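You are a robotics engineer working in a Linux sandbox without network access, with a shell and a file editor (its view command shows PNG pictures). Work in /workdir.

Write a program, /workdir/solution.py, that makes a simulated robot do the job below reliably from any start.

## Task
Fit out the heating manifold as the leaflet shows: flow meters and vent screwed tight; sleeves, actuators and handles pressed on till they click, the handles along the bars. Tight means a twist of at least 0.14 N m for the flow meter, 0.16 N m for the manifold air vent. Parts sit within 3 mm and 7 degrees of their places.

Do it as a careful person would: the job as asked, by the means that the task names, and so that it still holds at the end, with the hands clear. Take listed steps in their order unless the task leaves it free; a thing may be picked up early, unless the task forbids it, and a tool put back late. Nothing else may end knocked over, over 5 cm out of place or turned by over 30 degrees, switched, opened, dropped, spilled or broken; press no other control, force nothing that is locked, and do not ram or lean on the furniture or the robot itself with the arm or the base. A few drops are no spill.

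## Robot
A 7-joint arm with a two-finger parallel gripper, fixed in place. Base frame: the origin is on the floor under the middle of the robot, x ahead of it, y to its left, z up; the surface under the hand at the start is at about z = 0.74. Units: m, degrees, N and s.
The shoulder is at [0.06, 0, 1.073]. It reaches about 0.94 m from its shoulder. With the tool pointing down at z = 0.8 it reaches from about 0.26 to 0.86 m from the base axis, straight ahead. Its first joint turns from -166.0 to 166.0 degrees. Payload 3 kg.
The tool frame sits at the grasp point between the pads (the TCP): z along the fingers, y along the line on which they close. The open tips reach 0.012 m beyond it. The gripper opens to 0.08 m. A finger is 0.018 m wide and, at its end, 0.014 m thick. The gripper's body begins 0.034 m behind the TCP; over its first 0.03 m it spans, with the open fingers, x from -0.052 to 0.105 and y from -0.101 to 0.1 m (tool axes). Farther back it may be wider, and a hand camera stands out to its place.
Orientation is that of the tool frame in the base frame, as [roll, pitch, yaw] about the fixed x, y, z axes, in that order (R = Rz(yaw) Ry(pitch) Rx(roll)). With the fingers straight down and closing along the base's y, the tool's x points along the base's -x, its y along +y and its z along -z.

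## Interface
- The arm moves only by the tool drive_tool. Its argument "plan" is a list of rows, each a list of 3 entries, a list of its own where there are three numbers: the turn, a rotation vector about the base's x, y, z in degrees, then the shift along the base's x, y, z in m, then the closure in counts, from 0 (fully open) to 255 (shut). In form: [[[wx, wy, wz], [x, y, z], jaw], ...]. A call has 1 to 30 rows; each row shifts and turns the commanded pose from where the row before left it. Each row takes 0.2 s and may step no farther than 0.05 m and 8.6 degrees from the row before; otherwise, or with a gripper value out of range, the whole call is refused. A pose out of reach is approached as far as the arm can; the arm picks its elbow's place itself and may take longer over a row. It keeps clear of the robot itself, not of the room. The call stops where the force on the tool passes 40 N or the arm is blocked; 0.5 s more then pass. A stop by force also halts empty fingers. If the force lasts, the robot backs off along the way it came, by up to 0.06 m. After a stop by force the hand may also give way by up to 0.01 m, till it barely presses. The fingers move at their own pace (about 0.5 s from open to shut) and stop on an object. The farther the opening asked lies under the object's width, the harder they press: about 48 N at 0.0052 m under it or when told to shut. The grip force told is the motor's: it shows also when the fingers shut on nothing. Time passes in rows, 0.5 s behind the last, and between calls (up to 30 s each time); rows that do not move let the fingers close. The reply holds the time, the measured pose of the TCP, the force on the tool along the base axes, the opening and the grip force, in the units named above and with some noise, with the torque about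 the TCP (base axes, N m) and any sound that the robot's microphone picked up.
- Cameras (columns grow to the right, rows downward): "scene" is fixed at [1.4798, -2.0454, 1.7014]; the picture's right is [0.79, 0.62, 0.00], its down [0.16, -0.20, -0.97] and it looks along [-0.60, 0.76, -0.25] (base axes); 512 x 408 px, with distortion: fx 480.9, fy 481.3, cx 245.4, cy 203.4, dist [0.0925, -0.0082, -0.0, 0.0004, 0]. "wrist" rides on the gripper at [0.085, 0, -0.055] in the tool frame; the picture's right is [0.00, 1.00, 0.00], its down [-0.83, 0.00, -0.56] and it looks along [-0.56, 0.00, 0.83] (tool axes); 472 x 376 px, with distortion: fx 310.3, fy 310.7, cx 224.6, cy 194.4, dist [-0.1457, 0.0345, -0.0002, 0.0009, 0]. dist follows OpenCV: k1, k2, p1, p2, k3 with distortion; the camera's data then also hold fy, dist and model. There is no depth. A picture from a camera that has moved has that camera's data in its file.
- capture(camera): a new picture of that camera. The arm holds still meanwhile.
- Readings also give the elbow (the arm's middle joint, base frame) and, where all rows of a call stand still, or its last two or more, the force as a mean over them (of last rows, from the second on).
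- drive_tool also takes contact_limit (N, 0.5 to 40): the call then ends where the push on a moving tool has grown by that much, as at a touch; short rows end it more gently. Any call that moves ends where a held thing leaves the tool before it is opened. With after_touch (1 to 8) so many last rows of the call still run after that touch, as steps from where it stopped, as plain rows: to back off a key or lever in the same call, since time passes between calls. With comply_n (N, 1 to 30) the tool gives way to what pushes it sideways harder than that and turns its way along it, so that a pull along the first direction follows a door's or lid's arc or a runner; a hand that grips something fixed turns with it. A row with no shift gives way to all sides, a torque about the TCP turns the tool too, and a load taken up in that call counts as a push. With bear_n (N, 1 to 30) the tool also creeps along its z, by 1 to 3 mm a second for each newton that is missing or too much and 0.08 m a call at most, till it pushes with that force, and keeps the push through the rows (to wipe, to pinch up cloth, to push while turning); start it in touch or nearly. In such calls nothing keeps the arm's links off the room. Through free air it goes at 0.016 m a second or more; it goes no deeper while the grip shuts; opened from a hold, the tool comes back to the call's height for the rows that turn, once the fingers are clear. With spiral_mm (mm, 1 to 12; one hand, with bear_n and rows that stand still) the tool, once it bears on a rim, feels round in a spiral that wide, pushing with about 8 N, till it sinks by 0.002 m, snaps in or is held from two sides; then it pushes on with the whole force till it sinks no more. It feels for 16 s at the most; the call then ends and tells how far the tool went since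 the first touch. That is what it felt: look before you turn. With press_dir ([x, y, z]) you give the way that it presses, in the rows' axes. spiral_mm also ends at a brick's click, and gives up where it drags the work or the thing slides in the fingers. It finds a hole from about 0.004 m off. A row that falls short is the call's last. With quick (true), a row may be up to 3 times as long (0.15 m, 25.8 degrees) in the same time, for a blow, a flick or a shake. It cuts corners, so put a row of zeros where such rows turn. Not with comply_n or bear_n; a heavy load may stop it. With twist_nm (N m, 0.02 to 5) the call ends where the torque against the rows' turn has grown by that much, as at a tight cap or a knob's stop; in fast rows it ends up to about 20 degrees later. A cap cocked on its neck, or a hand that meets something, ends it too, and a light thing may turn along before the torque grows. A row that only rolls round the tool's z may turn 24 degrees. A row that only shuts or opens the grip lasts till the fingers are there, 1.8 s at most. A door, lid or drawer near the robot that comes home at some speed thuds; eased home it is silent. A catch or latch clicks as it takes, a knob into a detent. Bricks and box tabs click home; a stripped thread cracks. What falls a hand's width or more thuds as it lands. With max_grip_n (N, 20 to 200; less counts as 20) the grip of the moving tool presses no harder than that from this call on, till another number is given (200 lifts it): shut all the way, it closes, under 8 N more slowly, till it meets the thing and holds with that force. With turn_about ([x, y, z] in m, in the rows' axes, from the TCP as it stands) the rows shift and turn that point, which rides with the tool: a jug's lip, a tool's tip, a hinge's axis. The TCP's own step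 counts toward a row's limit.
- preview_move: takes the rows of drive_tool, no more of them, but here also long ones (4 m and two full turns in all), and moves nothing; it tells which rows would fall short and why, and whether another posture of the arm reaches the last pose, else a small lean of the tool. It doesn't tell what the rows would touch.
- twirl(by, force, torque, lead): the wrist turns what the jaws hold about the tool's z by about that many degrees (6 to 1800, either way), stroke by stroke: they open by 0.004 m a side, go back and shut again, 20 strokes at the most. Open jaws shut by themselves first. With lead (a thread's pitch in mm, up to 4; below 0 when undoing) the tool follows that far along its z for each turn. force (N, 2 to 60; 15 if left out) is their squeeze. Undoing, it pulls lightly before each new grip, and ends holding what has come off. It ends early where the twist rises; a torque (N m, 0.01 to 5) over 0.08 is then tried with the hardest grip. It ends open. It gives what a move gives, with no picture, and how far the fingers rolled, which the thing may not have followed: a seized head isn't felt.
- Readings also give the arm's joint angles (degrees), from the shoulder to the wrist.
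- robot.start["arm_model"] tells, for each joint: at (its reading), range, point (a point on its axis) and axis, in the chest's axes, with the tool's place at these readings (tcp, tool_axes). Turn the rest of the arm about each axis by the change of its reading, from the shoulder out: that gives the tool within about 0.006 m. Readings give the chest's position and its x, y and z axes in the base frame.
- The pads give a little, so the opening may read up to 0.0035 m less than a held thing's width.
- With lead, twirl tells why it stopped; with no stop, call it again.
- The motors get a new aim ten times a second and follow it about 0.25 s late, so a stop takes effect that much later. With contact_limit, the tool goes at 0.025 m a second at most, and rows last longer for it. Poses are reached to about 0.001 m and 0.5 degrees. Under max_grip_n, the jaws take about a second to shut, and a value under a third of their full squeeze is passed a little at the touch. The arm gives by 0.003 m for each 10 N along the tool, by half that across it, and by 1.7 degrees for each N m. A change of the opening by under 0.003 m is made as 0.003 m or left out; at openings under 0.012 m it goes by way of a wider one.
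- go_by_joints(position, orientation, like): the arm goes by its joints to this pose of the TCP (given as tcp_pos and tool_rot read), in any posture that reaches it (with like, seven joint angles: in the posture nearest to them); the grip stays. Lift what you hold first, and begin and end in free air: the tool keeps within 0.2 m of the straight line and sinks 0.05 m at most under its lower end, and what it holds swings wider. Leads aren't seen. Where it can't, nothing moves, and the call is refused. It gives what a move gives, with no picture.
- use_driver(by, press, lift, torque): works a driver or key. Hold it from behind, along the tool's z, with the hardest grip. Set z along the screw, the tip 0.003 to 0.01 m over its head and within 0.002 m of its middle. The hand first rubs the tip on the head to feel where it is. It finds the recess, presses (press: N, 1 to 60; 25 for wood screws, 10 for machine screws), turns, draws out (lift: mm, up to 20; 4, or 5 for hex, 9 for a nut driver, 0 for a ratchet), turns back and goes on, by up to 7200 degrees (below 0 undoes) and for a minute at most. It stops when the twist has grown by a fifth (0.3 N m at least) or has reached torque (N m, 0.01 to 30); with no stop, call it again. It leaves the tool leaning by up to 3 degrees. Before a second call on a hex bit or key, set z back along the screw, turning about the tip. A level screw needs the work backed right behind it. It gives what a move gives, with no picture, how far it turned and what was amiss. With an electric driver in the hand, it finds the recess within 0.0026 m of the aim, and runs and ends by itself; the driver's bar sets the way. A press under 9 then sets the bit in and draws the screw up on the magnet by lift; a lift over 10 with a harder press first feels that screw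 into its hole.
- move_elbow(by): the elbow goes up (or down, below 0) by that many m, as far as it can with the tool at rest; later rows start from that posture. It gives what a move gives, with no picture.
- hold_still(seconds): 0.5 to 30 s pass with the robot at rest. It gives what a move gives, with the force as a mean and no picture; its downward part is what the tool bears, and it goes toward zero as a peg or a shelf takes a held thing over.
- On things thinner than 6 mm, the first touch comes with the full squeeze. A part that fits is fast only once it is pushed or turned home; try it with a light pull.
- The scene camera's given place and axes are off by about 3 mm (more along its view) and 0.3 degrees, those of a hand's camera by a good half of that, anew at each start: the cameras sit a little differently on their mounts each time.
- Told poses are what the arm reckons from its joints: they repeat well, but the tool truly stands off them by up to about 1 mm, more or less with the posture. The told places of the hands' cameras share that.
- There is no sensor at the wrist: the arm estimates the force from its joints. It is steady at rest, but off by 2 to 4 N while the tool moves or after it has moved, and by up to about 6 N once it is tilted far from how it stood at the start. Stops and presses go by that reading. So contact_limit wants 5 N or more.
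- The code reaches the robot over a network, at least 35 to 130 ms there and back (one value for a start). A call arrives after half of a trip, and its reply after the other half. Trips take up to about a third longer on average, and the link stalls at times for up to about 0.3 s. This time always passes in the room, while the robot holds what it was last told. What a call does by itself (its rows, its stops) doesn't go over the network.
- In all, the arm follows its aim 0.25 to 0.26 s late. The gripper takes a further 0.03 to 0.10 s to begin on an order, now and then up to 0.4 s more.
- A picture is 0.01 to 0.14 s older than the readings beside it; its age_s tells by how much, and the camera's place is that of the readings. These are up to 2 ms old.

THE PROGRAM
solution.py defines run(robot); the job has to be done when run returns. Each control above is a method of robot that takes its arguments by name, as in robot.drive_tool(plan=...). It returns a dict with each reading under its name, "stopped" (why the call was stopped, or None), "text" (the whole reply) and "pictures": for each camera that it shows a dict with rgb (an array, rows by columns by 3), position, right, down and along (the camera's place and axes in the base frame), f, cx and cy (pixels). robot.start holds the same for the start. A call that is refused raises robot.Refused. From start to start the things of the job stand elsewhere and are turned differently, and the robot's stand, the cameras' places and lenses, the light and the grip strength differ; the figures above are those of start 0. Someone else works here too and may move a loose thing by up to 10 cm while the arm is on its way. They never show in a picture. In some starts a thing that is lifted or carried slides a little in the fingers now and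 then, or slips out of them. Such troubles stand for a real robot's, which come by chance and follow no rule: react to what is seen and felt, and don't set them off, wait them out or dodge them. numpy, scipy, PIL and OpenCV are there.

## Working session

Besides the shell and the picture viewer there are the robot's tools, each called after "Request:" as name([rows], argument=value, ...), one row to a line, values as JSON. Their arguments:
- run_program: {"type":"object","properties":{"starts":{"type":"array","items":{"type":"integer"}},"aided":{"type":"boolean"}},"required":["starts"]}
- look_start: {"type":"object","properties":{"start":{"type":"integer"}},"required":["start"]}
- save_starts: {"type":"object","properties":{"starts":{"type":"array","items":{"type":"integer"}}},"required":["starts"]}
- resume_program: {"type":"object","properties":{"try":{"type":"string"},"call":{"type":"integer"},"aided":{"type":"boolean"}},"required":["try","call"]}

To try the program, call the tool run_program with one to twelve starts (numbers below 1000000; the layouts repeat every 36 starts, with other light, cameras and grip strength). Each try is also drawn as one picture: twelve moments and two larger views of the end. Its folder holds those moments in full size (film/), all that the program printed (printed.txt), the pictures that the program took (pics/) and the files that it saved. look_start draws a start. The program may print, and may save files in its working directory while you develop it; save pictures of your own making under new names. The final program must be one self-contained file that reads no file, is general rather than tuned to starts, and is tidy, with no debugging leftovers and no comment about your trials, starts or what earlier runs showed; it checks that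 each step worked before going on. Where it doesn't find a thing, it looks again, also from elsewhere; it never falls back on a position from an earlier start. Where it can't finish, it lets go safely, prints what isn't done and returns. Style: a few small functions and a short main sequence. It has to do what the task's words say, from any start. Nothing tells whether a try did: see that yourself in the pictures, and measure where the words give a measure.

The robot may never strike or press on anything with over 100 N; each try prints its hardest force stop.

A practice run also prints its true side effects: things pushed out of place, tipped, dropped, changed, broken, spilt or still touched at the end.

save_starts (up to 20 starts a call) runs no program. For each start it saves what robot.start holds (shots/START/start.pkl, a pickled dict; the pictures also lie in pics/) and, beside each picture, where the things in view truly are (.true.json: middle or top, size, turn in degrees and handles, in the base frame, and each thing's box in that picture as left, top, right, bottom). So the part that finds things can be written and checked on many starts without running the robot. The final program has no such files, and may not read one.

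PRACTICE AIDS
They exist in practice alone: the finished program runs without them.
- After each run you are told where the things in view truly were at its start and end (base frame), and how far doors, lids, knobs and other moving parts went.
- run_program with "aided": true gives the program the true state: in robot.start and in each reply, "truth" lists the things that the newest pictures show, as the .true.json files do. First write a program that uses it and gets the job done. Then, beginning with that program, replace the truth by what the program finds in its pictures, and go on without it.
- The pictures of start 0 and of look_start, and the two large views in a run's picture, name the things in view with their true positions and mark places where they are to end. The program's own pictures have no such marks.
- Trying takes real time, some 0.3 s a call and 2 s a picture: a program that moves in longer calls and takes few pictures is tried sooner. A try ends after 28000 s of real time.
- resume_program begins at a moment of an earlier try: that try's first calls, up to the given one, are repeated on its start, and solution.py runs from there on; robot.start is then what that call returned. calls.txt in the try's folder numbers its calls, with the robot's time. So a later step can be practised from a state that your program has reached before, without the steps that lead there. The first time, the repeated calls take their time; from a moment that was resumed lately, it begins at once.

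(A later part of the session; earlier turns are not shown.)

```bash
cd /workdir; cat src/c_vision.py src/f_bench.py
```

```text
# ---------------------------------------------------------------- seeing

def ramp(value, low, high):
    return np.clip((value - low) / (high - low), 0, 1)


def sample(image, pixels):
    pixels = np.clip(pixels, -9, 9999).astype(np.float32)
    return cv2.remap(image, pixels[..., 0], pixels[..., 1], cv2.INTER_LINEAR)


def wood_tone(picture):
    """The bench's colour in an overview, which stands for the light and the camera's cast."""
    tone = np.log(picture['rgb'].reshape(-1, 3) + 8.0)
    yellow = tone[:, 0] - tone[:, 2]
    return np.median(tone[(yellow > 0.25) & (yellow < 1.1) & (tone[:, 1] > np.median(tone[:, 1]))], axis=0)


def colours_of(picture, wood):
    """How much each pixel looks like each colour, from 0 to 1."""
    red, green, blue = np.moveaxis(np.log(cv2.GaussianBlur(picture['rgb'], (3, 3), 0.6) + 8.0) - wood, 2, 0)
    warm, yellow, light = red - green, green - blue, np.maximum(np.maximum(red, green), blue)
    brassy, cool = yellow - 1.6 * np.clip(warm, -0.2, 0.15), blue - red
    grey = ramp(cool, 0, 0.2) * ramp(cool, 1.2, 0.85)
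    return {'red': ramp(warm - 0.7 * yellow, 0.3, 0.65) * ramp(light, -2.4, -1.9),
            'blue': ramp(cool, 0.85, 1.2) * ramp(light, -2.0, -1.5),
            'brass': ramp(brassy, 0.1, 0.28) * ramp(yellow - warm, -0.15, 0) * ramp(light, -1.9, -1.4),
            'white': grey * ramp(cool, 0.2, 0.4) * ramp(light, -1.2, -0.7),
            'black': np.maximum(ramp(light, -0.7, -1.2), grey * ramp(red, -0.4, -0.7))}


class View:
    """A wrist picture with its camera; things are the (solids, pose) known to be there."""

    def __init__(self, picture, mount, wood, things):
        self.lens, self.things = picture, things
        self.told = np.eye(4)
        self.told[:3] = np.transpose([picture['right'], picture['down'], picture['along'], picture['position'] * 1000])
        self.pose = self.told @ nudge(mount)
        self.tone = np.log(picture['rgb'] + np.float32(14))
        self.slopes = [cv2.Sobel(cv2.GaussianBlur(self.tone, (0, 0), 0.8), -1, k, 1 - k) / 4 for k in (1, 0)]
        self.colours = {name: np.float32(image) for name, image in colours_of(picture, wood).items()}

    @property
    def eye(self):
        return place_of(self.pose)

    def project(self, points, camera=None):
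        local = apply(inv(self.pose if camera is None else camera), points)
        flat = np.clip(local[..., :2] / np.maximum(local[..., 2:], 1), -2, 2)
        x, y, square = flat[..., 0], flat[..., 1], (flat ** 2).sum(axis=-1)
        lens = self.lens
        k1, k2, p1, p2, k3 = lens['dist']
        bend = 1 + square * (k1 + square * (k2 + square * k3))
        return np.stack([lens['cx'] + lens['f'] * (x * bend + 2 * p1 * x * y + p2 * (square + 2 * x * x)),
                         lens['cy'] + lens['fy'] * (y * bend + 2 * p2 * x * y + p1 * (square + 2 * y * y))], axis=-1)

    def unexplained(self):
        """The colours, with those of the known things blanked out."""
        free = np.ones(self.tone.shape[:2], np.float32)
        for solids, pose in self.things:
            for solid in solids * (solids is not BOARD):
                cv2.fillConvexPoly(free, cv2.convexHull(np.int32(self.project(apply(pose, solid.corners)))), 0)
        return {name: image * cv2.erode(free, np.ones((5, 5))) for name, image in self.colours.items()}

    def cast(self, points, z):
        """Where the lines of sight through the points meet the level z."""
        return self.eye[:2] + (points[:, :2] - self.eye[:2]) * (z - self.eye[2]) / (points[:, 2:] - self.eye[2])

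    def edges(self, solids, pose):
        """The points of a thing's outline that should be in sight, and the way across it in the picture."""
        points, tangents = outline(solids, apply(inv(pose), self.eye))
        pixels = self.project(apply(pose, points))
        along = unit(self.project(apply(pose, points + 0.2 * tangents)) - pixels)
        shown = np.flatnonzero((pixels > 6).all(axis=1) & (pixels < np.array(self.tone.shape[1::-1]) - 7).all(axis=1))
        for others, at in self.things:
            if others is solids and apart(at, pose) < 15:
                continue
            for solid in others:
                shown = shown[~solid.hides(apply(inv(at) @ pose, points[shown]), apply(inv(at), self.eye), 0.7)]
        if len(shown) < 12:
            raise Mishap('out of sight')
        return points[shown], along[shown, ::-1] * [1, -1]


def pattern(view, things, centre, level, cell):
    """Weights for each colour, on a plan at that level round the centre, that match the look of the things."""
    pieces = []
    for solid, pose in sorted([(solid, pose) for solids, pose in things for solid in solids if solid.colour != 'clear'],
                              key=lambda piece: -norm(apply(piece[1], piece[0].corners.mean(axis=0)) - view.eye)):
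        pieces.append((solid.colour.replace('white', 'plain'), apply(pose, solid.corners)))
        lit = solid.edges[(solid.edges[:, 2:] @ pose[2, :3]).max(axis=1) > 0.55, 0]
        if solid.colour == 'white':     # white sides take on the bench's colour
            pieces.append(('white', apply(pose, lit)))
    hulls = [(view.cast(corners, level) - centre) / cell for _, corners in pieces]
    half = int(max(np.abs(hull).max() for hull in hulls)) + 6
    labels = np.zeros((2 * half + 1,) * 2, np.uint8)
    for k, hull in enumerate(hulls):
        cv2.fillConvexPoly(labels, cv2.convexHull(np.int32((hull + half) * 16)), k + 1, shift=4)
    colours = np.array([''] + [colour for colour, _ in pieces])[labels]
    masks = {name: colours == name for name in view.colours if (colours == name).any()}
    halo = (cv2.dilate(labels, np.ones((9, 9))) > 0) & (labels == 0)
    total = sum(np.sqrt(mask.sum()) for mask in masks.values())
    return {name: (mask / mask.sum() - halo / halo.sum()) * np.sqrt(mask.sum()) / total for name, mask in masks.items()}


def scan(view, colours, things, attitudes, centre, span, cell, count=1):
    """The best (score, pose) matches by colour within span of the centre, over the given attitudes."""
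    level = np.percentile([z for solids, pose in things for z in corners_of(solids, attitudes[0] @ pose)[:, 2]], 80)
    patterns = [pattern(view, [(solids, shift(*centre[:2]) @ attitude @ pose) for solids, pose in things],
                        centre[:2], level, cell) for attitude in attitudes]
    half = int(span / cell) + max(len(weights) for each in patterns for weights in each.values()) // 2
    x, y = np.meshgrid(*[middle + np.arange(-half, half + 1) * cell for middle in centre[:2]])
    pixels = view.project(np.dstack([x, y, np.full_like(x, level)]))
    plans = {name: sample(image, pixels) for name, image in colours.items()}
    scores = [sum(cv2.filter2D(plans[name], -1, np.float32(weights)) for name, weights in each.items())
              for each in patterns]
    scores = np.where(np.hypot(x - centre[0], y - centre[1]) > span, -1, scores)
    found = []
    for _ in range(count):
        k, row, column = np.unravel_index(scores.argmax(), scores.shape)
        found.append((scores[k, row, column], shift(x[row, column], y[row, column]) @ attitudes[k]))
        scores[:, np.hypot(x - x[row, column], y - y[row, column]) < 22] = -1
    return found


def contrast(view, solids, poses):
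    """For each of these like poses, how much of the thing's outline the picture bears out, from 0 to 1."""
    points, across = view.edges(solids, poses[0])
    every = len(points) // 400 + 1
    pixels = view.project(points[::every] @ np.swapaxes(poses[:, :3, :3], 1, 2) + poses[:, None, :3, 3])
    (u, v), (du, dv) = across[::every].T[..., None], [sample(slope, pixels) for slope in view.slopes]
    strength = np.maximum(norm(du * u + dv * v, axis=2) - 2 * norm(du * v - dv * u, axis=2), 0)
    return (strength / (strength + 0.12)).mean(axis=1)


def trace(view, solids, pose, reach):
    """The outline's points, the picture's edges found within reach pixels of them, the ways across and the weights."""
    points, across = view.edges(solids, pose)
    pixels, offsets = view.project(apply(pose, points)), np.arange(-reach - 1, reach + 1.01, 0.25)
    lines = pixels[:, None] + offsets[:, None] * across[:, None]
    profiles = sum(sample(view.tone, lines + side * across[:, None, ::-1] * [1, -1]) for side in (-1.5, -0.5, 0.5, 1.5))
    slope, middles = norm(profiles[:, 6:] - profiles[:, :-6], axis=2) / 4, offsets[4:-4]
    peaks = slope[:, 1:-1] * (slope[:, 1:-1] >= np.maximum(slope[:, :-2], slope[:, 2:]))
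    best = (peaks * np.exp(-(middles / reach) ** 2)).argmax(axis=1)
    strength = peaks[np.arange(len(points)), best]
    return points, pixels + middles[best, None] * across, across, strength / (strength + 0.15)


def misfit(view, traced, pose, camera=None):
    """The outline's distances from the edges found, in pixels, with far ones made to count for little."""
    points, found, across, weight = traced
    errors = ((view.project(apply(pose, points), camera) - found) * across).sum(axis=1)
    return weight * np.sign(errors) * np.sqrt(0.5 * np.log1p(errors ** 2 / 0.5))


def budge(pose, six, frame):
    """The pose after a shift along and a turn about the frame's axes."""
    return frame @ nudge(six) @ inv(frame) @ pose


def refine(view, solids, pose, frame, stiffness):
    """Fit a pose to the edges; stiffness holds back each of the six ways to budge it."""
    six = np.zeros(6)
    for reach in (3, 2, 1.5):
        traced = trace(view, solids, budge(pose, six, frame), reach)
        six = least_squares(lambda six: np.r_[misfit(view, traced, budge(pose, six, frame)), six * stiffness],
                            six, method='lm', max_nfev=60).x
    return budge(pose, six, frame)


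FLAT = (0.05, 0.05, 50, 50, 50, 0.05)


def locate(view, solids, pose, span, turns=(0,), frame=None, stiffness=FLAT):
    """(contrast, pose) of a thing that may have slid by span and turned in the frame's plane, by default the level."""
    frame = shift(*place_of(pose)) if frame is None else frame
    steps = np.linspace(0, span, int(span * 200 / norm(view.eye - place_of(pose))) + 2)
    offsets = np.array([shift(x, y) for x, y in product(np.r_[steps, -steps[1:]], repeat=2)])
    fits = []
    try:
        for angle in turns:
            poses = frame @ offsets @ turn(z=angle) @ inv(frame) @ pose
            scores = contrast(view, solids, poses) - 0.002 * norm(offsets[:, :2, 3], axis=1)
            fits.append((scores.max(), poses[scores.argmax()]))
        fit = refine(view, solids, max(fits, key=lambda fit: fit[0])[1], frame, stiffness)
        return contrast(view, solids, fit[None])[0], fit
    except Mishap:
        return 0, pose


def attitudes_of(kind, lean, level):
    """The poses, over the origin, of a part that rests with this lean on a surface at that level."""
    in_hole = level > BENCH and not lean
    rest = shift(z=level) @ (np.eye(4) if in_hole else kind.grounding(turn(x=lean)) @ turn(x=lean))
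    return [turn(z=yaw) @ rest for yaw in range(0, 360 if lean % 180 else kind.period or 1, 15)]


def match(view, kind, attitudes, place, span, swing=180):
    """(score, part): how well the colours and edges near the place bear out a part in about such an attitude."""
    thing = [(kind.head if lean_of(attitudes[0]) < 20 else kind.solids, np.eye(4))]
    part = Part(kind, scan(view, view.colours, thing, attitudes, place, span, 1.5)[0][1])
    swing = swing if 20 < lean_of(part.pose) < 160 else kind.period / 2
    turns = np.arange(-swing, swing + 1, 7.5)
    edges, part.pose = locate(view, kind.solids, part.pose, 4, turns, shift(*part.middle))
    colour = scan(view, view.colours, thing, [shift(*-part.middle[:2]) @ part.pose], part.middle, 1.5, 1.5)[0][0]
    part.scores = colour, edges  #DEV
    return min(colour + 2 * edges, 4.5 * colour), part


def calibrate(views, pose):
    """Fit the manifold's pose and the camera's true seat on the hand to close views from several sides."""
    fits = [locate(view, FITTINGS, pose, 8, (-1, 0, 1), stiffness=(0.05, 0.05, 0.5, 9, 9, 0.05)) for view in views]
    note('calibration', [round(float(fit[0]), 2) for fit in fits])  #DEV
    traces = [(view, trace(view, FITTINGS, fit, 1.5)) for view, (score, fit) in zip(views, fits) if score > 0.35]
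    if len(traces) < 3:
        raise Mishap('the ports do not show clearly')
    stiffness = np.array([1, 1, 1, 10, 10, 10, 0.05, 0.05, 50, 500, 500, 0.05])

    def errors(guess):
        return np.concatenate([stiffness * guess] + [
            misfit(view, traced, pose @ nudge(guess[6:]), view.told @ nudge(guess[:6])) for view, traced in traces])

    pose = max(fits, key=lambda fit: fit[0])[1]
    pose = shift(*pose[:2, 3], BENCH) @ turn(z=yaw_of(pose))
    guess = least_squares(errors, np.zeros(12), method='lm').x
    return pose @ nudge(guess[6:]), guess[:6]


def find_leaflet(view, manifold):
    """The leaning leaflet behind the board, as a wedge in the manifold's frame."""
    x, y = np.meshgrid(np.arange(-560, 0, 4.0), np.arange(100, 400, 4.0))
    points = np.dstack([x, y, 0 * x])
    paper = np.uint8(sample(view.unexplained()['white'], view.project(apply(manifold, points))) > 0.4)
    paper = cv2.morphologyEx(paper, cv2.MORPH_CLOSE, np.ones((5, 5)))
    foot = points[cv2.morphologyEx(paper, cv2.MORPH_OPEN, np.ones((13, 13))) > 0]
    return [Solid('plain', np.r_[foot - (0, 10, 0), foot + (0, 160, 270)])] if len(foot) else []


# ---------------------------------------------------------------- finding

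CAMERA = shift(85, 0, -55) @ turn(y=-34.2)      # on the hand; its z is the line of sight
OVERVIEWS = [(-370, -30), (200, 0), (0, -130), (20, 130), (330, -130), (300, 100), (-230, -150), (-200, 60)]
CLOSE_UPS = list(product((0, -150, 150, -300, 300, -450), (-210, -90, 30, 150)))
LIKELY = 1.35       # the least score of a match that is believed


def vantage(target, yaw, tilt, distance):
    """The tool pose that has the camera look at the target from that far."""
    return stance(target, yaw, tilt) @ turn(y=-34.2) @ shift(z=-distance) @ inv(CAMERA)


class Bench:
    """What is known of the things on the bench, and the looking that keeps it true."""

    def __init__(self, arm):
        self.arm, self.mount, self.wood = arm, np.zeros(6), None
        self.manifold, self.board, self.leaflet = None, None, []
        self.loose, self.fitted, self.refuted = [], [], []
        self.held = None        # a Part whose pose is in the tool's frame

    def things(self, without=()):
        things = [(BODY, self.manifold), (FITTINGS, self.manifold), (self.leaflet, self.manifold), (BOARD, self.board)]
        things += [(part.kind.solids, part.pose) for part in self.loose + self.fitted if part not in without]
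        return [thing for thing in things if thing[1] is not None]

    def terrain(self, *without):
        return Terrain(self.things(without), self.manifold)

    def to_do(self):
        """The parts that are still to be fitted, as they are to sit."""
        return [Part(kind, self.manifold @ shift(x, y, kind.level)) for kind, x, y in LEAFLET[len(self.fitted):]]

    def missing(self):
        """The kinds of the parts that are still needed and have not been found, each as often as it lacks."""
        kinds = [part.kind for part in self.to_do()]
        for part in self.loose:
            kinds.remove(part.kind)
        return kinds

    def level_at(self, point):
        on_board = self.board is not None and np.abs(apply(inv(self.board), point)[:2]).max() < 100
        return BENCH + 18 * on_board

    def look(self, *without):
        picture = self.arm.robot.capture(camera='wrist')['pictures']['wrist']
        if self.manifold is None:
            self.wood = wood_tone(picture)
        hand = [(fingers(round(self.arm.opening)), self.arm.pose)]
        return View(picture, self.mount, self.wood, hand + self.things(without))

    def vantages(self, target, yaw, tilt, distance):
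        """The tool poses within reach that have the camera look at the target, the nearest to that asked for first."""
        terrain = self.terrain()
        for more, swing in product((0, 15), (0, -45, 45, -90, 90, 180)):
            tool = vantage(target, yaw + swing, tilt + more, distance)
            if terrain.cost(tool, 80)[0] < np.inf:
                yield tool

    def views(self, lookouts):
        """Pictures from those lookouts that the arm gets to, each (point, yaw, tilt, distance) by the manifold."""
        self.arm.spread(80)
        for point, yaw, tilt, distance in lookouts:
            for tool in self.vantages(apply(self.manifold, point), yaw_of(self.manifold) + yaw, tilt, distance):
                try:
                    self.arm.travel(tool)
                except Mishap as trouble:
                    print(f'A lookout is left out: {trouble}')
                else:
                    yield self.look()
                break

    def exposure(self, part, tool):
        """How much of a part the camera would see past the other things, 1 for nearly all."""
        eye, points = place_of(tool @ CAMERA), corners_of(part.kind.head, part.pose)
        hidden = [solid.hides(apply(inv(pose), points), apply(inv(pose), eye), -0.5)
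                  for solids, pose in self.things([part]) for solid in solids]
        return min(1.1 - np.any(hidden, axis=0).mean(), 1)

    def inspect(self, part, tool):
        """Correct a part's pose by a close look: from this pose, unless the view from there is blocked."""
        if self.exposure(part, tool) < 1:
            others = self.vantages(part.middle, yaw_of(tool), -34, 220)
            tool = max([tool, *others], key=lambda tool: self.exposure(part, tool))
        self.arm.travel(tool)
        score, seen = self.identify(self.look(part), part, True)
        note('exposure', self.exposure(part, tool))  #DEV
        if score < LIKELY * max(self.exposure(part, tool), 0.7):
            self.refuted.append(part)
            raise Mishap(f'the {part.kind.name} is not where it was seen')
        part.pose = seen.pose

    def find_manifold(self):
        attitudes = [shift(z=BENCH) @ turn(z=yaw) for yaw in range(0, 360, 5)]
        for side in (25, -15, 55, 5, 80, -45):
            middle = turn(z=side)[:3, 0] * 610 + (SHOULDER[0], 0, BENCH)
            self.arm.travel(vantage(middle, side, -15, 560))
            view = self.look()
            score, pose = scan(view, view.unexplained(), [(BODY + FITTINGS, np.eye(4))], attitudes, middle, 300, 5)[0]
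            note('manifold', side, score, pose)  #DEV
            if score > 0.28:
                score, pose = locate(view, FITTINGS, pose, 14, range(-4, 5))
                note('manifold', score, pose)  #DEV
                if score > 0.3:
                    return pose
        raise Mishap('the manifold is not to be seen')

    def measure_manifold(self):
        self.manifold = self.find_manifold()
        sides = (-20, 0, 0), (-50, 90, 0), (0, 90, -30), (-70, 180, 0), (30, 180, 0)
        views = list(self.views(((x, 0, 92), yaw, tilt, 185) for x, yaw, tilt in sides))
        self.manifold, self.mount = calibrate(views, self.manifold)
        note('measured', self.manifold, self.mount)  #DEV

    def find_board(self, view):
        things = [(kind.solids if kind in self.missing() else HOLE, hole) for kind, hole in HOLES]
        attitudes = [shift(z=BENCH + 18) @ turn(z=yaw) for yaw in range(0, 360, 3)]
        score, pose = scan(view, view.unexplained(), things, attitudes, view.eye, 220, 2.5)[0]
        note('board', score, pose)  #DEV
        if score > 0.2:
            self.board = pose
            view.things.append((BOARD, pose))

    def identify(self, view, part, trusted):
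        """(score, part) of the best match near a part, whichever way up it lies; likely ways get a bonus."""
        kind, place = part.kind, part.middle
        fits = [(match(view, kind, attitudes_of(kind, lean, self.level_at(place)), place, 14), kind.clicks and not lean)
                for lean in kind.leans]
        if trusted:
            fits.append((match(view, kind, [shift(*-place[:2]) @ part.pose], place, 10, 15), True))
        note('identify', kind.name, *['%d:%.2f' % (lean_of(p.pose), s) for (s, p), _ in fits], max(fits, key=lambda fit: fit[0][0] + 0.15 * fit[1])[0][1].pose, truth=kind)  #DEV
        return max(((score + 0.15 * likely, found) for (score, found), likely in fits), key=lambda fit: fit[0])

    def sightings(self, view, kind):
        """Parts of this kind that the colours suggest where nothing is known to be."""
        colours, thing, found = view.unexplained(), [(kind.solids, np.eye(4))], []
        for lean, level in product(kind.leans, (BENCH, BENCH + 18)):
            found += [(score, Part(kind, pose), level) for score, pose in
                      scan(view, colours, thing, attitudes_of(kind, lean, level)[::2], view.eye, 340, 2.5, 5)]
        parts = []
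        for score, part, level in sorted(found, key=lambda fit: -fit[0]):
            x, y, _ = apply(inv(self.manifold), part.middle)
            possible = -668 < x < 603 and y > -318 and level == self.level_at(part.middle)      # within the red rim
            if score > 0.3 and possible and all(other.distance(part.middle) > 3 for other in parts):
                parts.append(part)
        return parts

    def admit(self, view, fits):
        """Note the likely ones of these (score, part) matches, the best first."""
        for score, part in sorted(fits, key=lambda fit: -fit[0]):
            free = all(other.distance(part.middle) > 5 < part.distance(other.middle) for other in self.loose)
            doubts = sum(other.kind is part.kind and other.distance(part.middle) < 0 for other in self.refuted)
            if score - 0.25 * doubts > LIKELY and free and part.kind in self.missing():
                self.loose.append(part)
                view.things.append((part.kind.solids, part.pose))

    def study(self, view):
        """Note the parts that a view shows: first in the board's holes, then anywhere else."""
        self.leaflet = self.leaflet or find_leaflet(view, self.manifold)
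        if self.board is None:
            self.find_board(view)
        if self.board is not None:
            holes = [Part(kind, self.board @ hole) for kind, hole in HOLES if kind in self.missing()]
            self.admit(view, [self.identify(view, part, True) for part in holes])
        self.admit(view, [self.identify(view, part, False)
                          for kind in dict.fromkeys(self.missing()) for part in self.sightings(view, kind)])

    def on_seat(self, view):
        """The next part, if it shows on its seat, fastened or not."""
        goal = self.to_do()[0]
        fits = [match(view, goal.kind, [shift(*-goal.middle[:2], lift) @ goal.pose], goal.middle, 2)
                for lift in (0, 2.5, 5)]
        note('on seat', goal.kind.name, *['%.2f' % s for s, p in fits])  #DEV
        score, part = max(fits, key=lambda fit: fit[0])
        return part if score > (1.4 if goal.kind in (INSERT, VENT) else 1.1) else None      # bare ports are brass too

    def survey(self):
        """Find every part that is still to be fitted; failing that, start afresh, as the board may have moved."""
        goal = self.to_do()[0]
        lookouts = [((x, y, 0), 180, -34.2, 420) for x, y in OVERVIEWS]
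        lookouts += [((x, y, 0), 135, -34.2, 330) for x, y in CLOSE_UPS]
        for _ in range(2):
            self.loose = []
            for view in self.views([(apply(inv(self.manifold), goal.middle), 180, -10, 170)]):
                self.loose += filter(None, [self.on_seat(view)])
            for view in self.views(lookouts):
                self.study(view)
                if not self.missing():
                    return
            if any(part.kind is goal.kind for part in self.loose):
                return
            self.board, self.refuted = None, []
        raise Mishap(f'no {goal.kind.name} is to be found')
```

```bash
cd /workdir; cat src/z_dev.py; cat dev/tplan.py; cat dev/slips.py; cat dev/lg.sh; cat dev/ed.py; ls runs | tail -20; ls dev
```

```text
# ---- development logging
import json as _json, time as _time
_LOG = open('log.txt', 'w'); _STATE = {'truth': [], 'n': 0, 'pic': 0, 'clock': 0}
_LIMIT = 5
_NAMES = {'valve insert': 'valve insert', 'flow meter': 'flow meter', 'air vent': 'air vent', 'sleeve': 'sleeve', 'actuator': 'actuator',
          'red thermometer': 'red thermometer', 'blue thermometer': 'blue thermometer', 'red handle': 'red butterfly', 'blue handle': 'blue butterfly'}
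def _fmt(x):
    if isinstance(x, np.ndarray) and x.shape == (4, 4):
        if lean_of(x) < 12: return '<%.1f %.1f %.1f y%.1f l%.1f>' % (*x[:3, 3], yaw_of(x), lean_of(x))
        return '<%.1f %.1f %.1f y%.1f l%.0f>' % (*x[:3, 3], yaw_of(x), lean_of(x))
    if isinstance(x, np.ndarray): return str(np.round(x, 2).tolist())
    if isinstance(x, (float, np.floating)): return '%.2f' % x
    return str(x)
def note(*a, truth=None):
    s = ' '.join(_fmt(x) for x in a)
    if truth is not None and _STATE['truth'] and _STATE.get('fresh'):
        poses = [x for x in a if isinstance(x, np.ndarray) and x.shape == (4, 4) and x[2, 3] > 600]
        ts = [t for t in _STATE['truth'] if _NAMES[truth.name] in t['name']]
        if poses and ts:
            c = corners_of(truth.solids, np.eye(4))[:, 2]; mid = apply(poses[0], (0, 0, (c.min() + c.max()) / 2))
            t = min(ts, key=lambda t: norm(np.array(t['centre']) * 1000 - mid))
            s += ' | err %s yaw %s tilt %s' % (np.round(mid - np.array(t['centre']) * 1000, 1).tolist(), t['yaw'], t['tilt'])
    _LOG.write('# ' + s + '\n'); _LOG.flush()
    if a[0] == 'MISHAP':
        _STATE['mishaps'] = _STATE.get('mishaps', 0) + 1
        if _STATE['mishaps'] > _LIMIT: raise RuntimeError('too many mishaps')
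class _Proxy:
    def __init__(s, r): s._r = r; s.start = r.start; s.Refused = r.Refused
    def __getattr__(s, name):
        def f(**kw):
            _STATE['n'] += 1
            try: r = getattr(s._r, name)(**kw)
            except s.Refused as e: _LOG.write('%d %s REFUSED %s\n' % (_STATE['n'], name, e)); raise
            _STATE['fresh'] = name == 'capture'
            k = {a: (len(b) if a == 'plan' else b) for a, b in kw.items()}
            if name == 'capture':
                _STATE['truth'] = r.get('truth') or []
                _LOG.write('%d capture\n' % _STATE['n'])
                if _STATE['truth']: _LOG.write('T %s\n' % _json.dumps(_STATE['truth']))
            else:
                _STATE['clock'] = r.get('clock')
                skip = ('chest', 'elbow', 'joints allow', 'tcp_pos', 'tool_rot', 'clock', 'wrist_torque', 'stops so far')
                _LOG.write('%d %s %s t=%s p=%s r=%s %s\n' % (_STATE['n'], name, k, r.get('clock'), np.round(np.array(r['tcp_pos']) * 1000, 1).tolist(), r['tool_rot'],
                           ' | '.join(l for l in r['text'].split('\n') if not l.startswith(skip))))
            _LOG.flush()
            return r
        return f
_run = run
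def run(robot):
    t = _time.time()
    try: _run(_Proxy(robot))
    except Exception:
        import traceback; traceback.print_exc(); _LOG.write(traceback.format_exc())
    print('real %.0f s' % (_time.time() - t)); _LOG.close()
from lay import *
KINDS={'valve insert':INSERT,'flow meter':METER,'manifold air vent':VENT,'locking sleeve':SLEEVE,'valve actuator':ACTUATOR,'red thermometer':DIALS['red'],'blue thermometer':DIALS['blue'],'red butterfly handle':HANDLES['red'],'blue butterfly handle':HANDLES['blue']}
def world(s):
    j=Bench(None); j.manifold=MAN[s]; T=truth(s)
    for t in T:
        if t['name'] in KINDS:
            k=KINDS[t['name']]; p=Part(k,shift(t['centre'][0]*1000,t['centre'][1]*1000,740 if k.clicks else 758)@turn(z=t['yaw']))
            if all(apart(p.pose,q.pose)>9 for q in j.loose): j.loose.append(p)
    v=[p for p in j.loose if p.kind is VENT]
    if v:
        j.board=v[0].pose@shift(-68,-68)
        for n,(k,h) in enumerate(HOLES):
            if not any(apart(p.pose,j.board@h)<9 for p in j.loose): j.loose.append(Part(k,j.board@h@turn(z=17*n*(k is INSERT))))
    return j
def step(j,routes=False):
    goal=j.to_do()[0]; part,seat=choose(j)
    c,tool,o=plan(j.terrain(part),part,seat); held=Part(part.kind,inv(tool)@part.pose); sk=askew(held)
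    if not sk: held.pose=squared(held.pose,part.kind)
    j.loose.remove(part); t=j.terrain()
    up=shift(z=j.level_at(part.middle)+6-apply(part.pose,part.kind.corners)[:,2].min())@tool; wo=apart(t.way_out(up,Part(part.kind,inv(tool)@part.pose),round(part.kind.width if o<part.kind.width+20 else o-12)),up)
    w=part.kind.width if o<part.kind.width+20 else o-12
    c2=t.cheapest(places(t,held,w,seat,tilt_of(tool)))[0]; t2=destination(t,held,w,seat,tilt_of(tool))
    if t2 is None: raise Mishap('no place')
    p=t2@held.pose; on=seat is not None and apart(p,seat)<1
    out='%s%s%s%s'%('~' if sk else '' if on else '*',part.kind.name.split()[-1][:3],'(%.0f>%.0f l%.0f)'%(tilt_of(tool),tilt_of(t2),lean_of(p)) if abs(tilt_of(tool))+abs(tilt_of(t2))>1 else '',':%.0f'%(c-c2) if c-c2>35 else '')+('/%.0f'%c2 if on and c2>20 else '')
    out+='[out%.0f]'%wo if wo>1 else ''
    if routes: print(out,[int(r[2,3]-740) for r in t.route(shift(z=20)@tool,shift(z=part.kind.entry+45 if on else 40)@t2,held)])
    if on: j.fitted.append(goal)
    else:
        k=part.kind; lean=min(k.leans,key=lambda l:abs(l-lean_of(p))); m=Part(k,p).middle
        a=turn(z=heading(p[:,0])) @ turn(x=lean) if lean%180==0 else turn(z=heading(p[:,2])+90)@turn(x=lean)
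        j.loose.append(Part(k,shift(m[0],m[1],740)@k.grounding(a)@a))
    return out
def simulate(j,upto=17,routes=False):
    out=[]; n=0
    while len(j.fitted)<upto and n<45:
        n+=1; goal=j.to_do()[0]
        try: out.append(step(j,routes))
        except Mishap as e:
            out.append('!!'+goal.kind.name[-6:] if 'seen' not in str(e) else '-'); ps=[p for p in j.loose if p.kind is goal.kind]
            if ps: j.loose.remove(ps[0])
            j.fitted.append(goal)
    return ' '.join(out)
if __name__=='__main__':
  for s in map(int,sys.argv[1:]):
    j=world(s); t0=time.time(); print(s,simulate(j,17,len(sys.argv)==2),'%.0fs'%(time.time()-t0),flush=True)
from lay import *
import re
for d in sorted(glob.glob('/workdir/runs/0[12]*')):
    try: L=open(d+'/log.txt').read().split('\n')
    except: continue
    s=int(d.split('start')[1])%36; M=MAN[s]; grip=None; name=''
    P=lambda l: np.array(eval(re.search(r' p=(\[.*?\])',l).group(1)))
    for i,l in enumerate(L):
        if l.startswith('# plan'): name=re.match(r'# plan ([a-z ]+)',l).group(1).strip()
        if 'max_grip_n' in l: grip=P(l)
        if 'left the tool' in l and l[0]!='#' and ' p=' in l and grip is not None:
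            p=P(l); end=None
            for l2 in L[i:]:
                if l2.startswith('# identify '+name):
                    m=re.search(r'<(\S+) (\S+) (\S+) y\S+ l(\S+)>',l2); sc=max(map(float,re.findall(r':(-?[\d.]+)',l2)))
                    if sc>1.35 and (float(m.group(4))>20 or np.hypot(float(m.group(1))-p[0],float(m.group(2))-p[1])<60): end=np.array([float(m.group(k)) for k in (1,2,3)]),m.group(4); break
                if 'max_grip_n' in l2 and l2 is not l: break
            f=lambda p: apply(inv(M),p)[:2].round().astype(int).tolist()
            print(d[-12:],name,'from',f(grip),'slip',f(p),'up %.0f'%(p[2]-grip[2]),'moved %.0f'%norm((p-grip)[:2]),'end',end and (f(end[0]),end[1],round(norm((end[0]-p)[:2]))), re.findall('heard: [a-z, ]*',l))
#!/bin/bash
# usage: lg.sh RUNGLOB [pattern]
f=$(ls -d /workdir/runs/$1 /workdir/runs/$1* 2>/dev/null | head -1)/log.txt; [ -d /workdir/runs/$1 ] && f=/workdir/runs/$1/log.txt
grep -v '^T ' $f | sed -e 's/ | joint angles.*\]//' -e 's/wrist_force/F/; s/grasp_force/G/; s/opening/o/; s/drive_tool/dr/' | cut -c1-${W:-200}
def sub(p,*pairs):
    p='/workdir/src/'+p; s=open(p).read()
    for a,b in zip(pairs[::2],pairs[1::2]):
        assert s.count(a)==1,(p,a,s.count(a)); s=s.replace(a,b)
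    open(p,'w').write(s)
def cut(p,a,b,new):
    p='/workdir/src/'+p; s=open(p).read(); i=s.index(a); j=s.index(b,i) if b else len(s); open(p,'w').write(s[:i]+new+s[j:])
021_start43
021_start72
021_start83
022_start42
023_start42
024_start20
024_start21
024_start22
024_start23
025_start24
025_start25
025_start26
025_start27
025_start28
025_start29
025_start30
025_start31
026_start26
027_start29
028_start20
base.py
build.py
cam.py
data.py
dims.py
ed.py
fallen.py
far.py
far2.py
fposes.py
ik.py
inhand.py
inhand_try.py
lay.py
lg.sh
lib.py
mc.py
meas.py
moves.py
mv.py
presses.py
pv.py
rl.py
sh.py
slides.py
slips.py
t.py
t1.py
t2.py
t3.py
t4.py
t5.py
t6.py
t7.py
t8.py
th.py
th2.py
tid.py
tm.py
tm2.py
tm3.py
tplan.py
trk.py
tsurvey.py
x_drop.py
x_press.py
x_rake.py
x_short.py
```

```bash
cd /workdir/dev; python3 slips.py 2>&1 | cut -c1-200; cat lay.py lib.py | head -60; nproc; for s in 20 26; do python3 tplan.py $s | cut -c1-220; done
```

```text
/011_start11 actuator from [1, -179] slip [0, -179] up 116 moved 1 end None []
/011_start11 red handle from [208, -186] slip [148, -166] up 216 moved 63 end None ['heard: thud ']
/012_start47 actuator from [235, 75] slip [235, 74] up 180 moved 0 end None []
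/014_start16 actuator from [267, 174] slip [267, 174] up 195 moved 0 end ([163, 302], '90', 165) ['heard: thud ']
s/014_start4 red handle from [95, -114] slip [95, -115] up 212 moved 1 end None ['heard: thud ']
/015_start11 air vent from [-306, 55] slip [-246, 40] up 96 moved 62 end ([-233, 40], '88', 13) []
/015_start11 air vent from [-228, 36] slip [-229, 36] up 88 moved 0 end ([-258, 29], '88', 30) []
/016_start16 actuator from [-153, -185] slip [-129, -124] up 104 moved 65 end ([-95, -42], '90', 89) []
s/016_start4 valve insert from [-308, -160] slip [-145, -65] up 110 moved 189 end ([-165, -119], '0.0', 57) ['heard: thud ']
s/016_start4 valve insert from [-165, -128] slip [-161, -130] up 86 moved 4 end ([-185, -110], '90', 32) []
/017_start14 actuator from [-152, -182] slip [-139, -168] up 89 moved 19 end ([-146, -174], '0.0', 9) []
/021_start14 flow meter from [-340, 26] slip [-297, 18] up 84 moved 43 end ([-281, -8], '0.0', 31) []
/021_start14 actuator from [364, 105] slip [167, 80] up 100 moved 198 end ([188, 80], '90', 20) []
/021_start43 valve insert from [-375, -75] slip [-182, -9] up 98 moved 204 end ([-264, -21], '90', 83) ['heard: thud ']
/021_start43 actuator from [211, 113] slip [183, 107] up 93 moved 28 end ([221, 121], '90', 41) []
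/021_start83 valve insert from [-404, -61] slip [-273, -101] up 58 moved 137 end ([-270, -76], '90', 25) []
/021_start83 valve insert from [77, -197] slip [-159, -183] up 52 moved 237 end ([-248, -174], '90', 90) []
from lib import *
def truth(s):
    out={}
    for f in glob.glob(f'/workdir/shots/{s}/**/*.true.json',recursive=True):
        t=json.load(open(f)); t=t if isinstance(t,list) else t['things']
        for x in t: out[(x['name'],tuple(x['centre']))]=x
    for f in glob.glob(f'/workdir/runs/007_start{s}/printed.txt'):
        for l in open(f):
            if l.startswith('TRUTH'):
                for x in json.loads(l[6:]): out[(x['name'],tuple(x['centre']))]=x
    for f in glob.glob(f'/workdir/runs/01[01]_start{s}/log.txt'):
        n=0
        for l in open(f):
            if l.startswith('T ') and n<7:
                n+=1
                for x in json.loads(l[2:]): out[(x['name'],tuple(x['centre']))]=x
    return list(out.values())
MAN={s:shift(541,355,740)@turn(z=-45) for s in range(20)}
for s in (1,9,13,15): MAN[s]=shift(635,-130.5,740)@turn(z=-90)
MAN[16]=shift(473,424,740)@turn(z=-45)
if __name__=='__main__':
    import matplotlib; matplotlib.use('Agg'); import matplotlib.pyplot as plt
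import sys,glob,json,time
sys.path.insert(0,'/workdir/dev')
from cam import load,sheet
import cam
for f in sorted(glob.glob('/workdir/src/[a-y]_*.py')): exec(compile(open(f).read(),f,'exec'))
LOG=[]
def note(*a,**k): LOG.append(a)
np.set_printoptions(precision=2,suppress=True,linewidth=200)
inverse=inv
CAMT=np.eye(4); CAMT[:3]=np.transpose([[0,1,0],[-0.8271,0,-0.5621],[-0.5621,0,0.8271],[85,0,-55]])
def toolof(p):
    t=np.eye(4); t[:3]=np.transpose([p['right'],p['down'],p['along'],p['position']*1000]); return t@inv(CAMT)
def mkview(p,opening,mount,wood,things=[]): return View(p,np.array(mount,float),wood,[(fingers(round(opening)),toolof(p))]+list(things))
def draw(view,items,s=2):
    im=cv2.resize(view.lens['rgb'][:,:,::-1],None,fx=s,fy=s,interpolation=cv2.INTER_CUBIC)
    for solids,pose in items:
        try: pts,_=view.edges(solids,pose)
        except Mishap: continue
        for u,v in (view.project(apply(pose,pts))+0.5)*s-0.5: cv2.circle(im,(int(round(u)),int(round(v))),0 if s<2 else 1,(0,255,0),-1)
    return im
def tile(ims,out='/tmp/a.png',cols=2):
    ims=list(ims)
    while len(ims)%cols: ims.append(ims[0]*0)
    cv2.imwrite(out,np.vstack([np.hstack(ims[i:i+cols]) for i in range(0,len(ims),cols)]))
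def cmap(v):
    c=v.colours; im=c['red'][...,None]*[0,0,255]+c['blue'][...,None]*[255,60,0]+c['brass'][...,None]*[0,200,200]+c['white'][...,None]*[200,200,200]+c['black'][...,None]*[0,90,0]
    return np.uint8(np.clip(im,0,255))
def zoom(v,items,at,half=55,s=4):
    c=np.round(v.project([at])[0]).astype(int); c=np.clip(c,0,[471,375])
    im=draw(v,items,s); b=half*s; im=cv2.copyMakeBorder(im,b,b,b,b,cv2.BORDER_CONSTANT)
    return im[c[1]*s:c[1]*s+2*b,c[0]*s:c[0]*s+2*b].copy()
2Traceback (most recent call last):
  File "/workdir/dev/tplan.py", line 46, in <module>
    j=world(s); t0=time.time(); print(s,simulate(j,17,len(sys.argv)==2),'%.0fs'%(time.time()-t0),flush=True)
  File "/workdir/dev/tplan.py", line 4, in world
    j=Bench(None); j.manifold=MAN[s]; T=truth(s)
                              ~~~^^^
KeyError: 20
Traceback (most recent call last):
  File "/workdir/dev/tplan.py", line 46, in <module>
    j=world(s); t0=time.time(); print(s,simulate(j,17,len(sys.argv)==2),'%.0fs'%(time.time()-t0),flush=True)
  File "/workdir/dev/tplan.py", line 4, in world
    j=Bench(None); j.manifold=MAN[s]; T=truth(s)
                              ~~~^^^
KeyError: 26
```

View /workdir/start0/pics/000_scene.png

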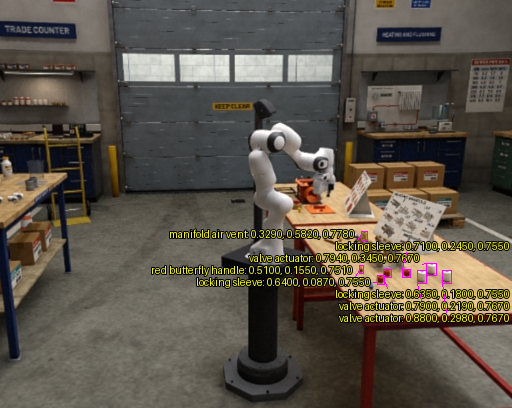

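```bash
cd /workdir/dev; for s in 0 4; do python3 tplan.py $s | cut -c1-260; done; for r in 024_start20 026_start26 025_start26 025_start29; do echo == $r; cat ../runs/$r/printed.txt | cut -c1-200 | head -8; done; cat ../runs/025_start26/calls.txt | head -5
```

```text
*act(-35>-35 l0):118 [74, 109, 111, 111, 111, 111, 133, 139, 139, 149, 149, 149, 149, 149, 149, 149, 149, 149, 149, 149, 149, 128, 128, 96, 96, 75]
ins [73, 111, 117, 127, 134, 144, 144, 144, 144, 144, 144, 144, 144, 144, 144, 144, 144, 167, 167]
ins [70, 70, 73, 80, 112, 126, 130, 135, 144, 144, 144, 144, 144, 144, 144, 144, 144, 144, 167, 167]
ins [126, 131, 144, 144, 144, 144, 144, 144, 144, 144, 144, 167, 167]
met [102, 131, 131, 136, 142, 155, 155, 155, 155, 155, 155, 155, 155, 155, 155, 155, 155, 178, 178]
met [81, 81, 102, 102, 102, 102, 132, 142, 155, 155, 155, 155, 155, 155, 155, 155, 155, 178, 178]
met [81, 142, 155, 155, 155, 155, 155, 155, 155, 155, 178, 178]
ven [82, 113, 113, 134, 136, 146, 146, 156, 156, 206, 206, 206, 206, 206, 206, 206, 206, 206, 206, 179]
sle [54, 54, 83, 113, 122, 189, 198, 198, 198, 198, 198, 198, 192]
sle [97, 132, 169, 178, 189, 189, 196, 196, 196, 196, 196, 196, 192]
sle [119, 130, 189, 198, 198, 198, 198, 198, 198, 198, 198, 198, 198, 198, 198, 198, 196, 196, 196, 196, 196, 196, 196, 196, 196, 196, 196, 196, 196, 196, 192]
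act [71, 131, 131, 176, 176, 199, 199, 199, 199, 199, 199, 199, 184, 184, 184, 184]
act [65, 71, 101, 116, 133, 139, 149, 191, 191, 191, 191, 191, 191, 191, 184]
act(-10>-10 l0):84 [57, 63, 69, 120, 121, 189, 191, 191, 191, 191, 191, 191, 191, 184]
the [70, 70, 70, 70, 92, 114, 130, 132, 144, 144, 144, 169, 169, 167]
the [70, 70, 70, 70, 70, 70, 70, 116, 132, 144, 144, 144, 144, 146, 167, 167]
han [36, 36, 36, 36, 36, 55, 113, 168, 178, 181, 181, 181, 181, 178, 178, 178, 178, 178, 176, 176, 176, 163, 151, 151, 151]
han(-10>-10 l0):92 [134, 138, 138, 138, 152, 152, 152, 177, 177, 177, 177, 177, 177, 177, 179, 179, 179, 179, 179, 177, 177, 177, 177, 174, 152, 152, 152, 152, 152]
0 *act(-35>-35 l0):118 ins ins ins met met met ven sle sle sle act act act(-10>-10 l0):84 the the han han(-10>-10 l0):92 55s
*han(20>20 l0):127 [125, 125, 125, 125, 108, 106, 88, 88, 88, 88, 58]
ins [73, 73, 104, 117, 126, 135, 144, 144, 144, 144, 144, 144, 144, 144, 144, 144, 144, 144, 167, 167]
ins [102, 102, 105, 105, 105, 120, 120, 120, 120, 131, 143, 144, 144, 144, 144, 144, 144, 144, 144, 144, 144, 167, 167]
ins [70, 70, 120, 120, 120, 120, 126, 131, 144, 144, 144, 144, 144, 144, 144, 144, 144, 167, 167]
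met [104, 104, 113, 141, 142, 155, 155, 155, 155, 155, 155, 155, 155, 155, 155, 155, 178, 178]
met [95, 104, 104, 104, 104, 113, 141, 142, 155, 155, 155, 155, 155, 155, 155, 155, 155, 178, 178]
met [81, 81, 81, 104, 104, 104, 104, 104, 132, 142, 155, 155, 155, 155, 155, 155, 155, 178, 178]
ven [82, 82, 82, 143, 143, 156, 156, 156, 156, 194, 206, 206, 206, 206, 206, 206, 206, 206, 206, 206, 179]
sle [63, 83, 83, 124, 124, 143, 169, 189, 198, 198, 198, 198, 198, 198, 192]
sle [133, 137, 169, 178, 189, 198, 198, 198, 198, 198, 196, 196, 196, 192]
sle [113, 130, 198, 198, 198, 198, 198, 198, 198, 196, 196, 196, 196, 196, 192]
act [133, 139, 139, 139, 142, 147, 147, 147, 160, 160, 170, 170, 170, 170, 170, 170, 170, 184, 184]
act(-10>-10 l0):80 [58, 65, 93, 121, 134, 192, 192, 192, 192, 192, 192, 185]
act(-10>-10 l0):91 [57, 57, 57, 57, 69, 69, 133, 139, 189, 191, 191, 191, 191, 191, 191, 191, 191, 184]
the [70, 70, 70, 70, 70, 70, 113, 130, 132, 144, 144, 144, 169, 169, 167]
the [70, 70, 70, 70, 70, 70, 70, 70, 116, 132, 144, 144, 144, 144, 146, 167, 167]
han [37, 98, 133, 140, 178, 178, 181, 181, 181, 181, 181, 179, 179, 179, 179, 179, 176, 176, 169, 168, 166, 152, 152, 152]
han [37, 37, 80, 121, 131, 176, 176, 176, 176, 176, 152, 152, 152, 152]
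4 *han(20>20 l0):127 ins ins ins met met met ven sle sle sle act act(-10>-10 l0):80 act(-10>-10 l0):91 the the han han 39s
== 024_start20
Looking again, as stopped in row 10: the held thing left the tool; the commanded pose is now the measured one.
Looking again, as there is no room to take the actuator.
Looking again, as there is no room to take the actuator.
Looking again, as there is no room to take the actuator.
Looking again, as there is no room to take the actuator.
Looking again, as there is no room to take the actuator.
Looking again, as there is no room to take the actuator.
Looking again, as there is no room to take the actuator.
== 026_start26
[0.4955, 0.4529, 0.9383] [-179.7, -0.4, -82.4] stopped in row 11: the held thing left the tool; the commanded pose is now the measured one thud
== 025_start26
Looking again, as stopped in row 11: the held thing left the tool; the commanded pose is now the measured one.
Stopped, as no sleeve is to be found.
Not fitted: sleeve, actuator, actuator, actuator, blue thermometer, red thermometer, blue handle, red handle
== 025_start29
Looking again, as stopped in row 13: the held thing left the tool; the commanded pose is now the measured one.
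The valve insert has shifted between the pads.
Looking again, as there is no room to take the valve insert.
Looking again, as there is no room to take the valve insert.
Looking again, as there is no room to take the valve insert.
Looking again, as there is no room to take the valve insert.
Looking again, as there is no room to take the valve insert.
Stopped, as no valve insert is to be found.
1 3.1 s drive_tool
2 3.9 s drive_tool
3 3.9 s capture
4 7.5 s drive_tool
5 9.5 s go_by_joints
```

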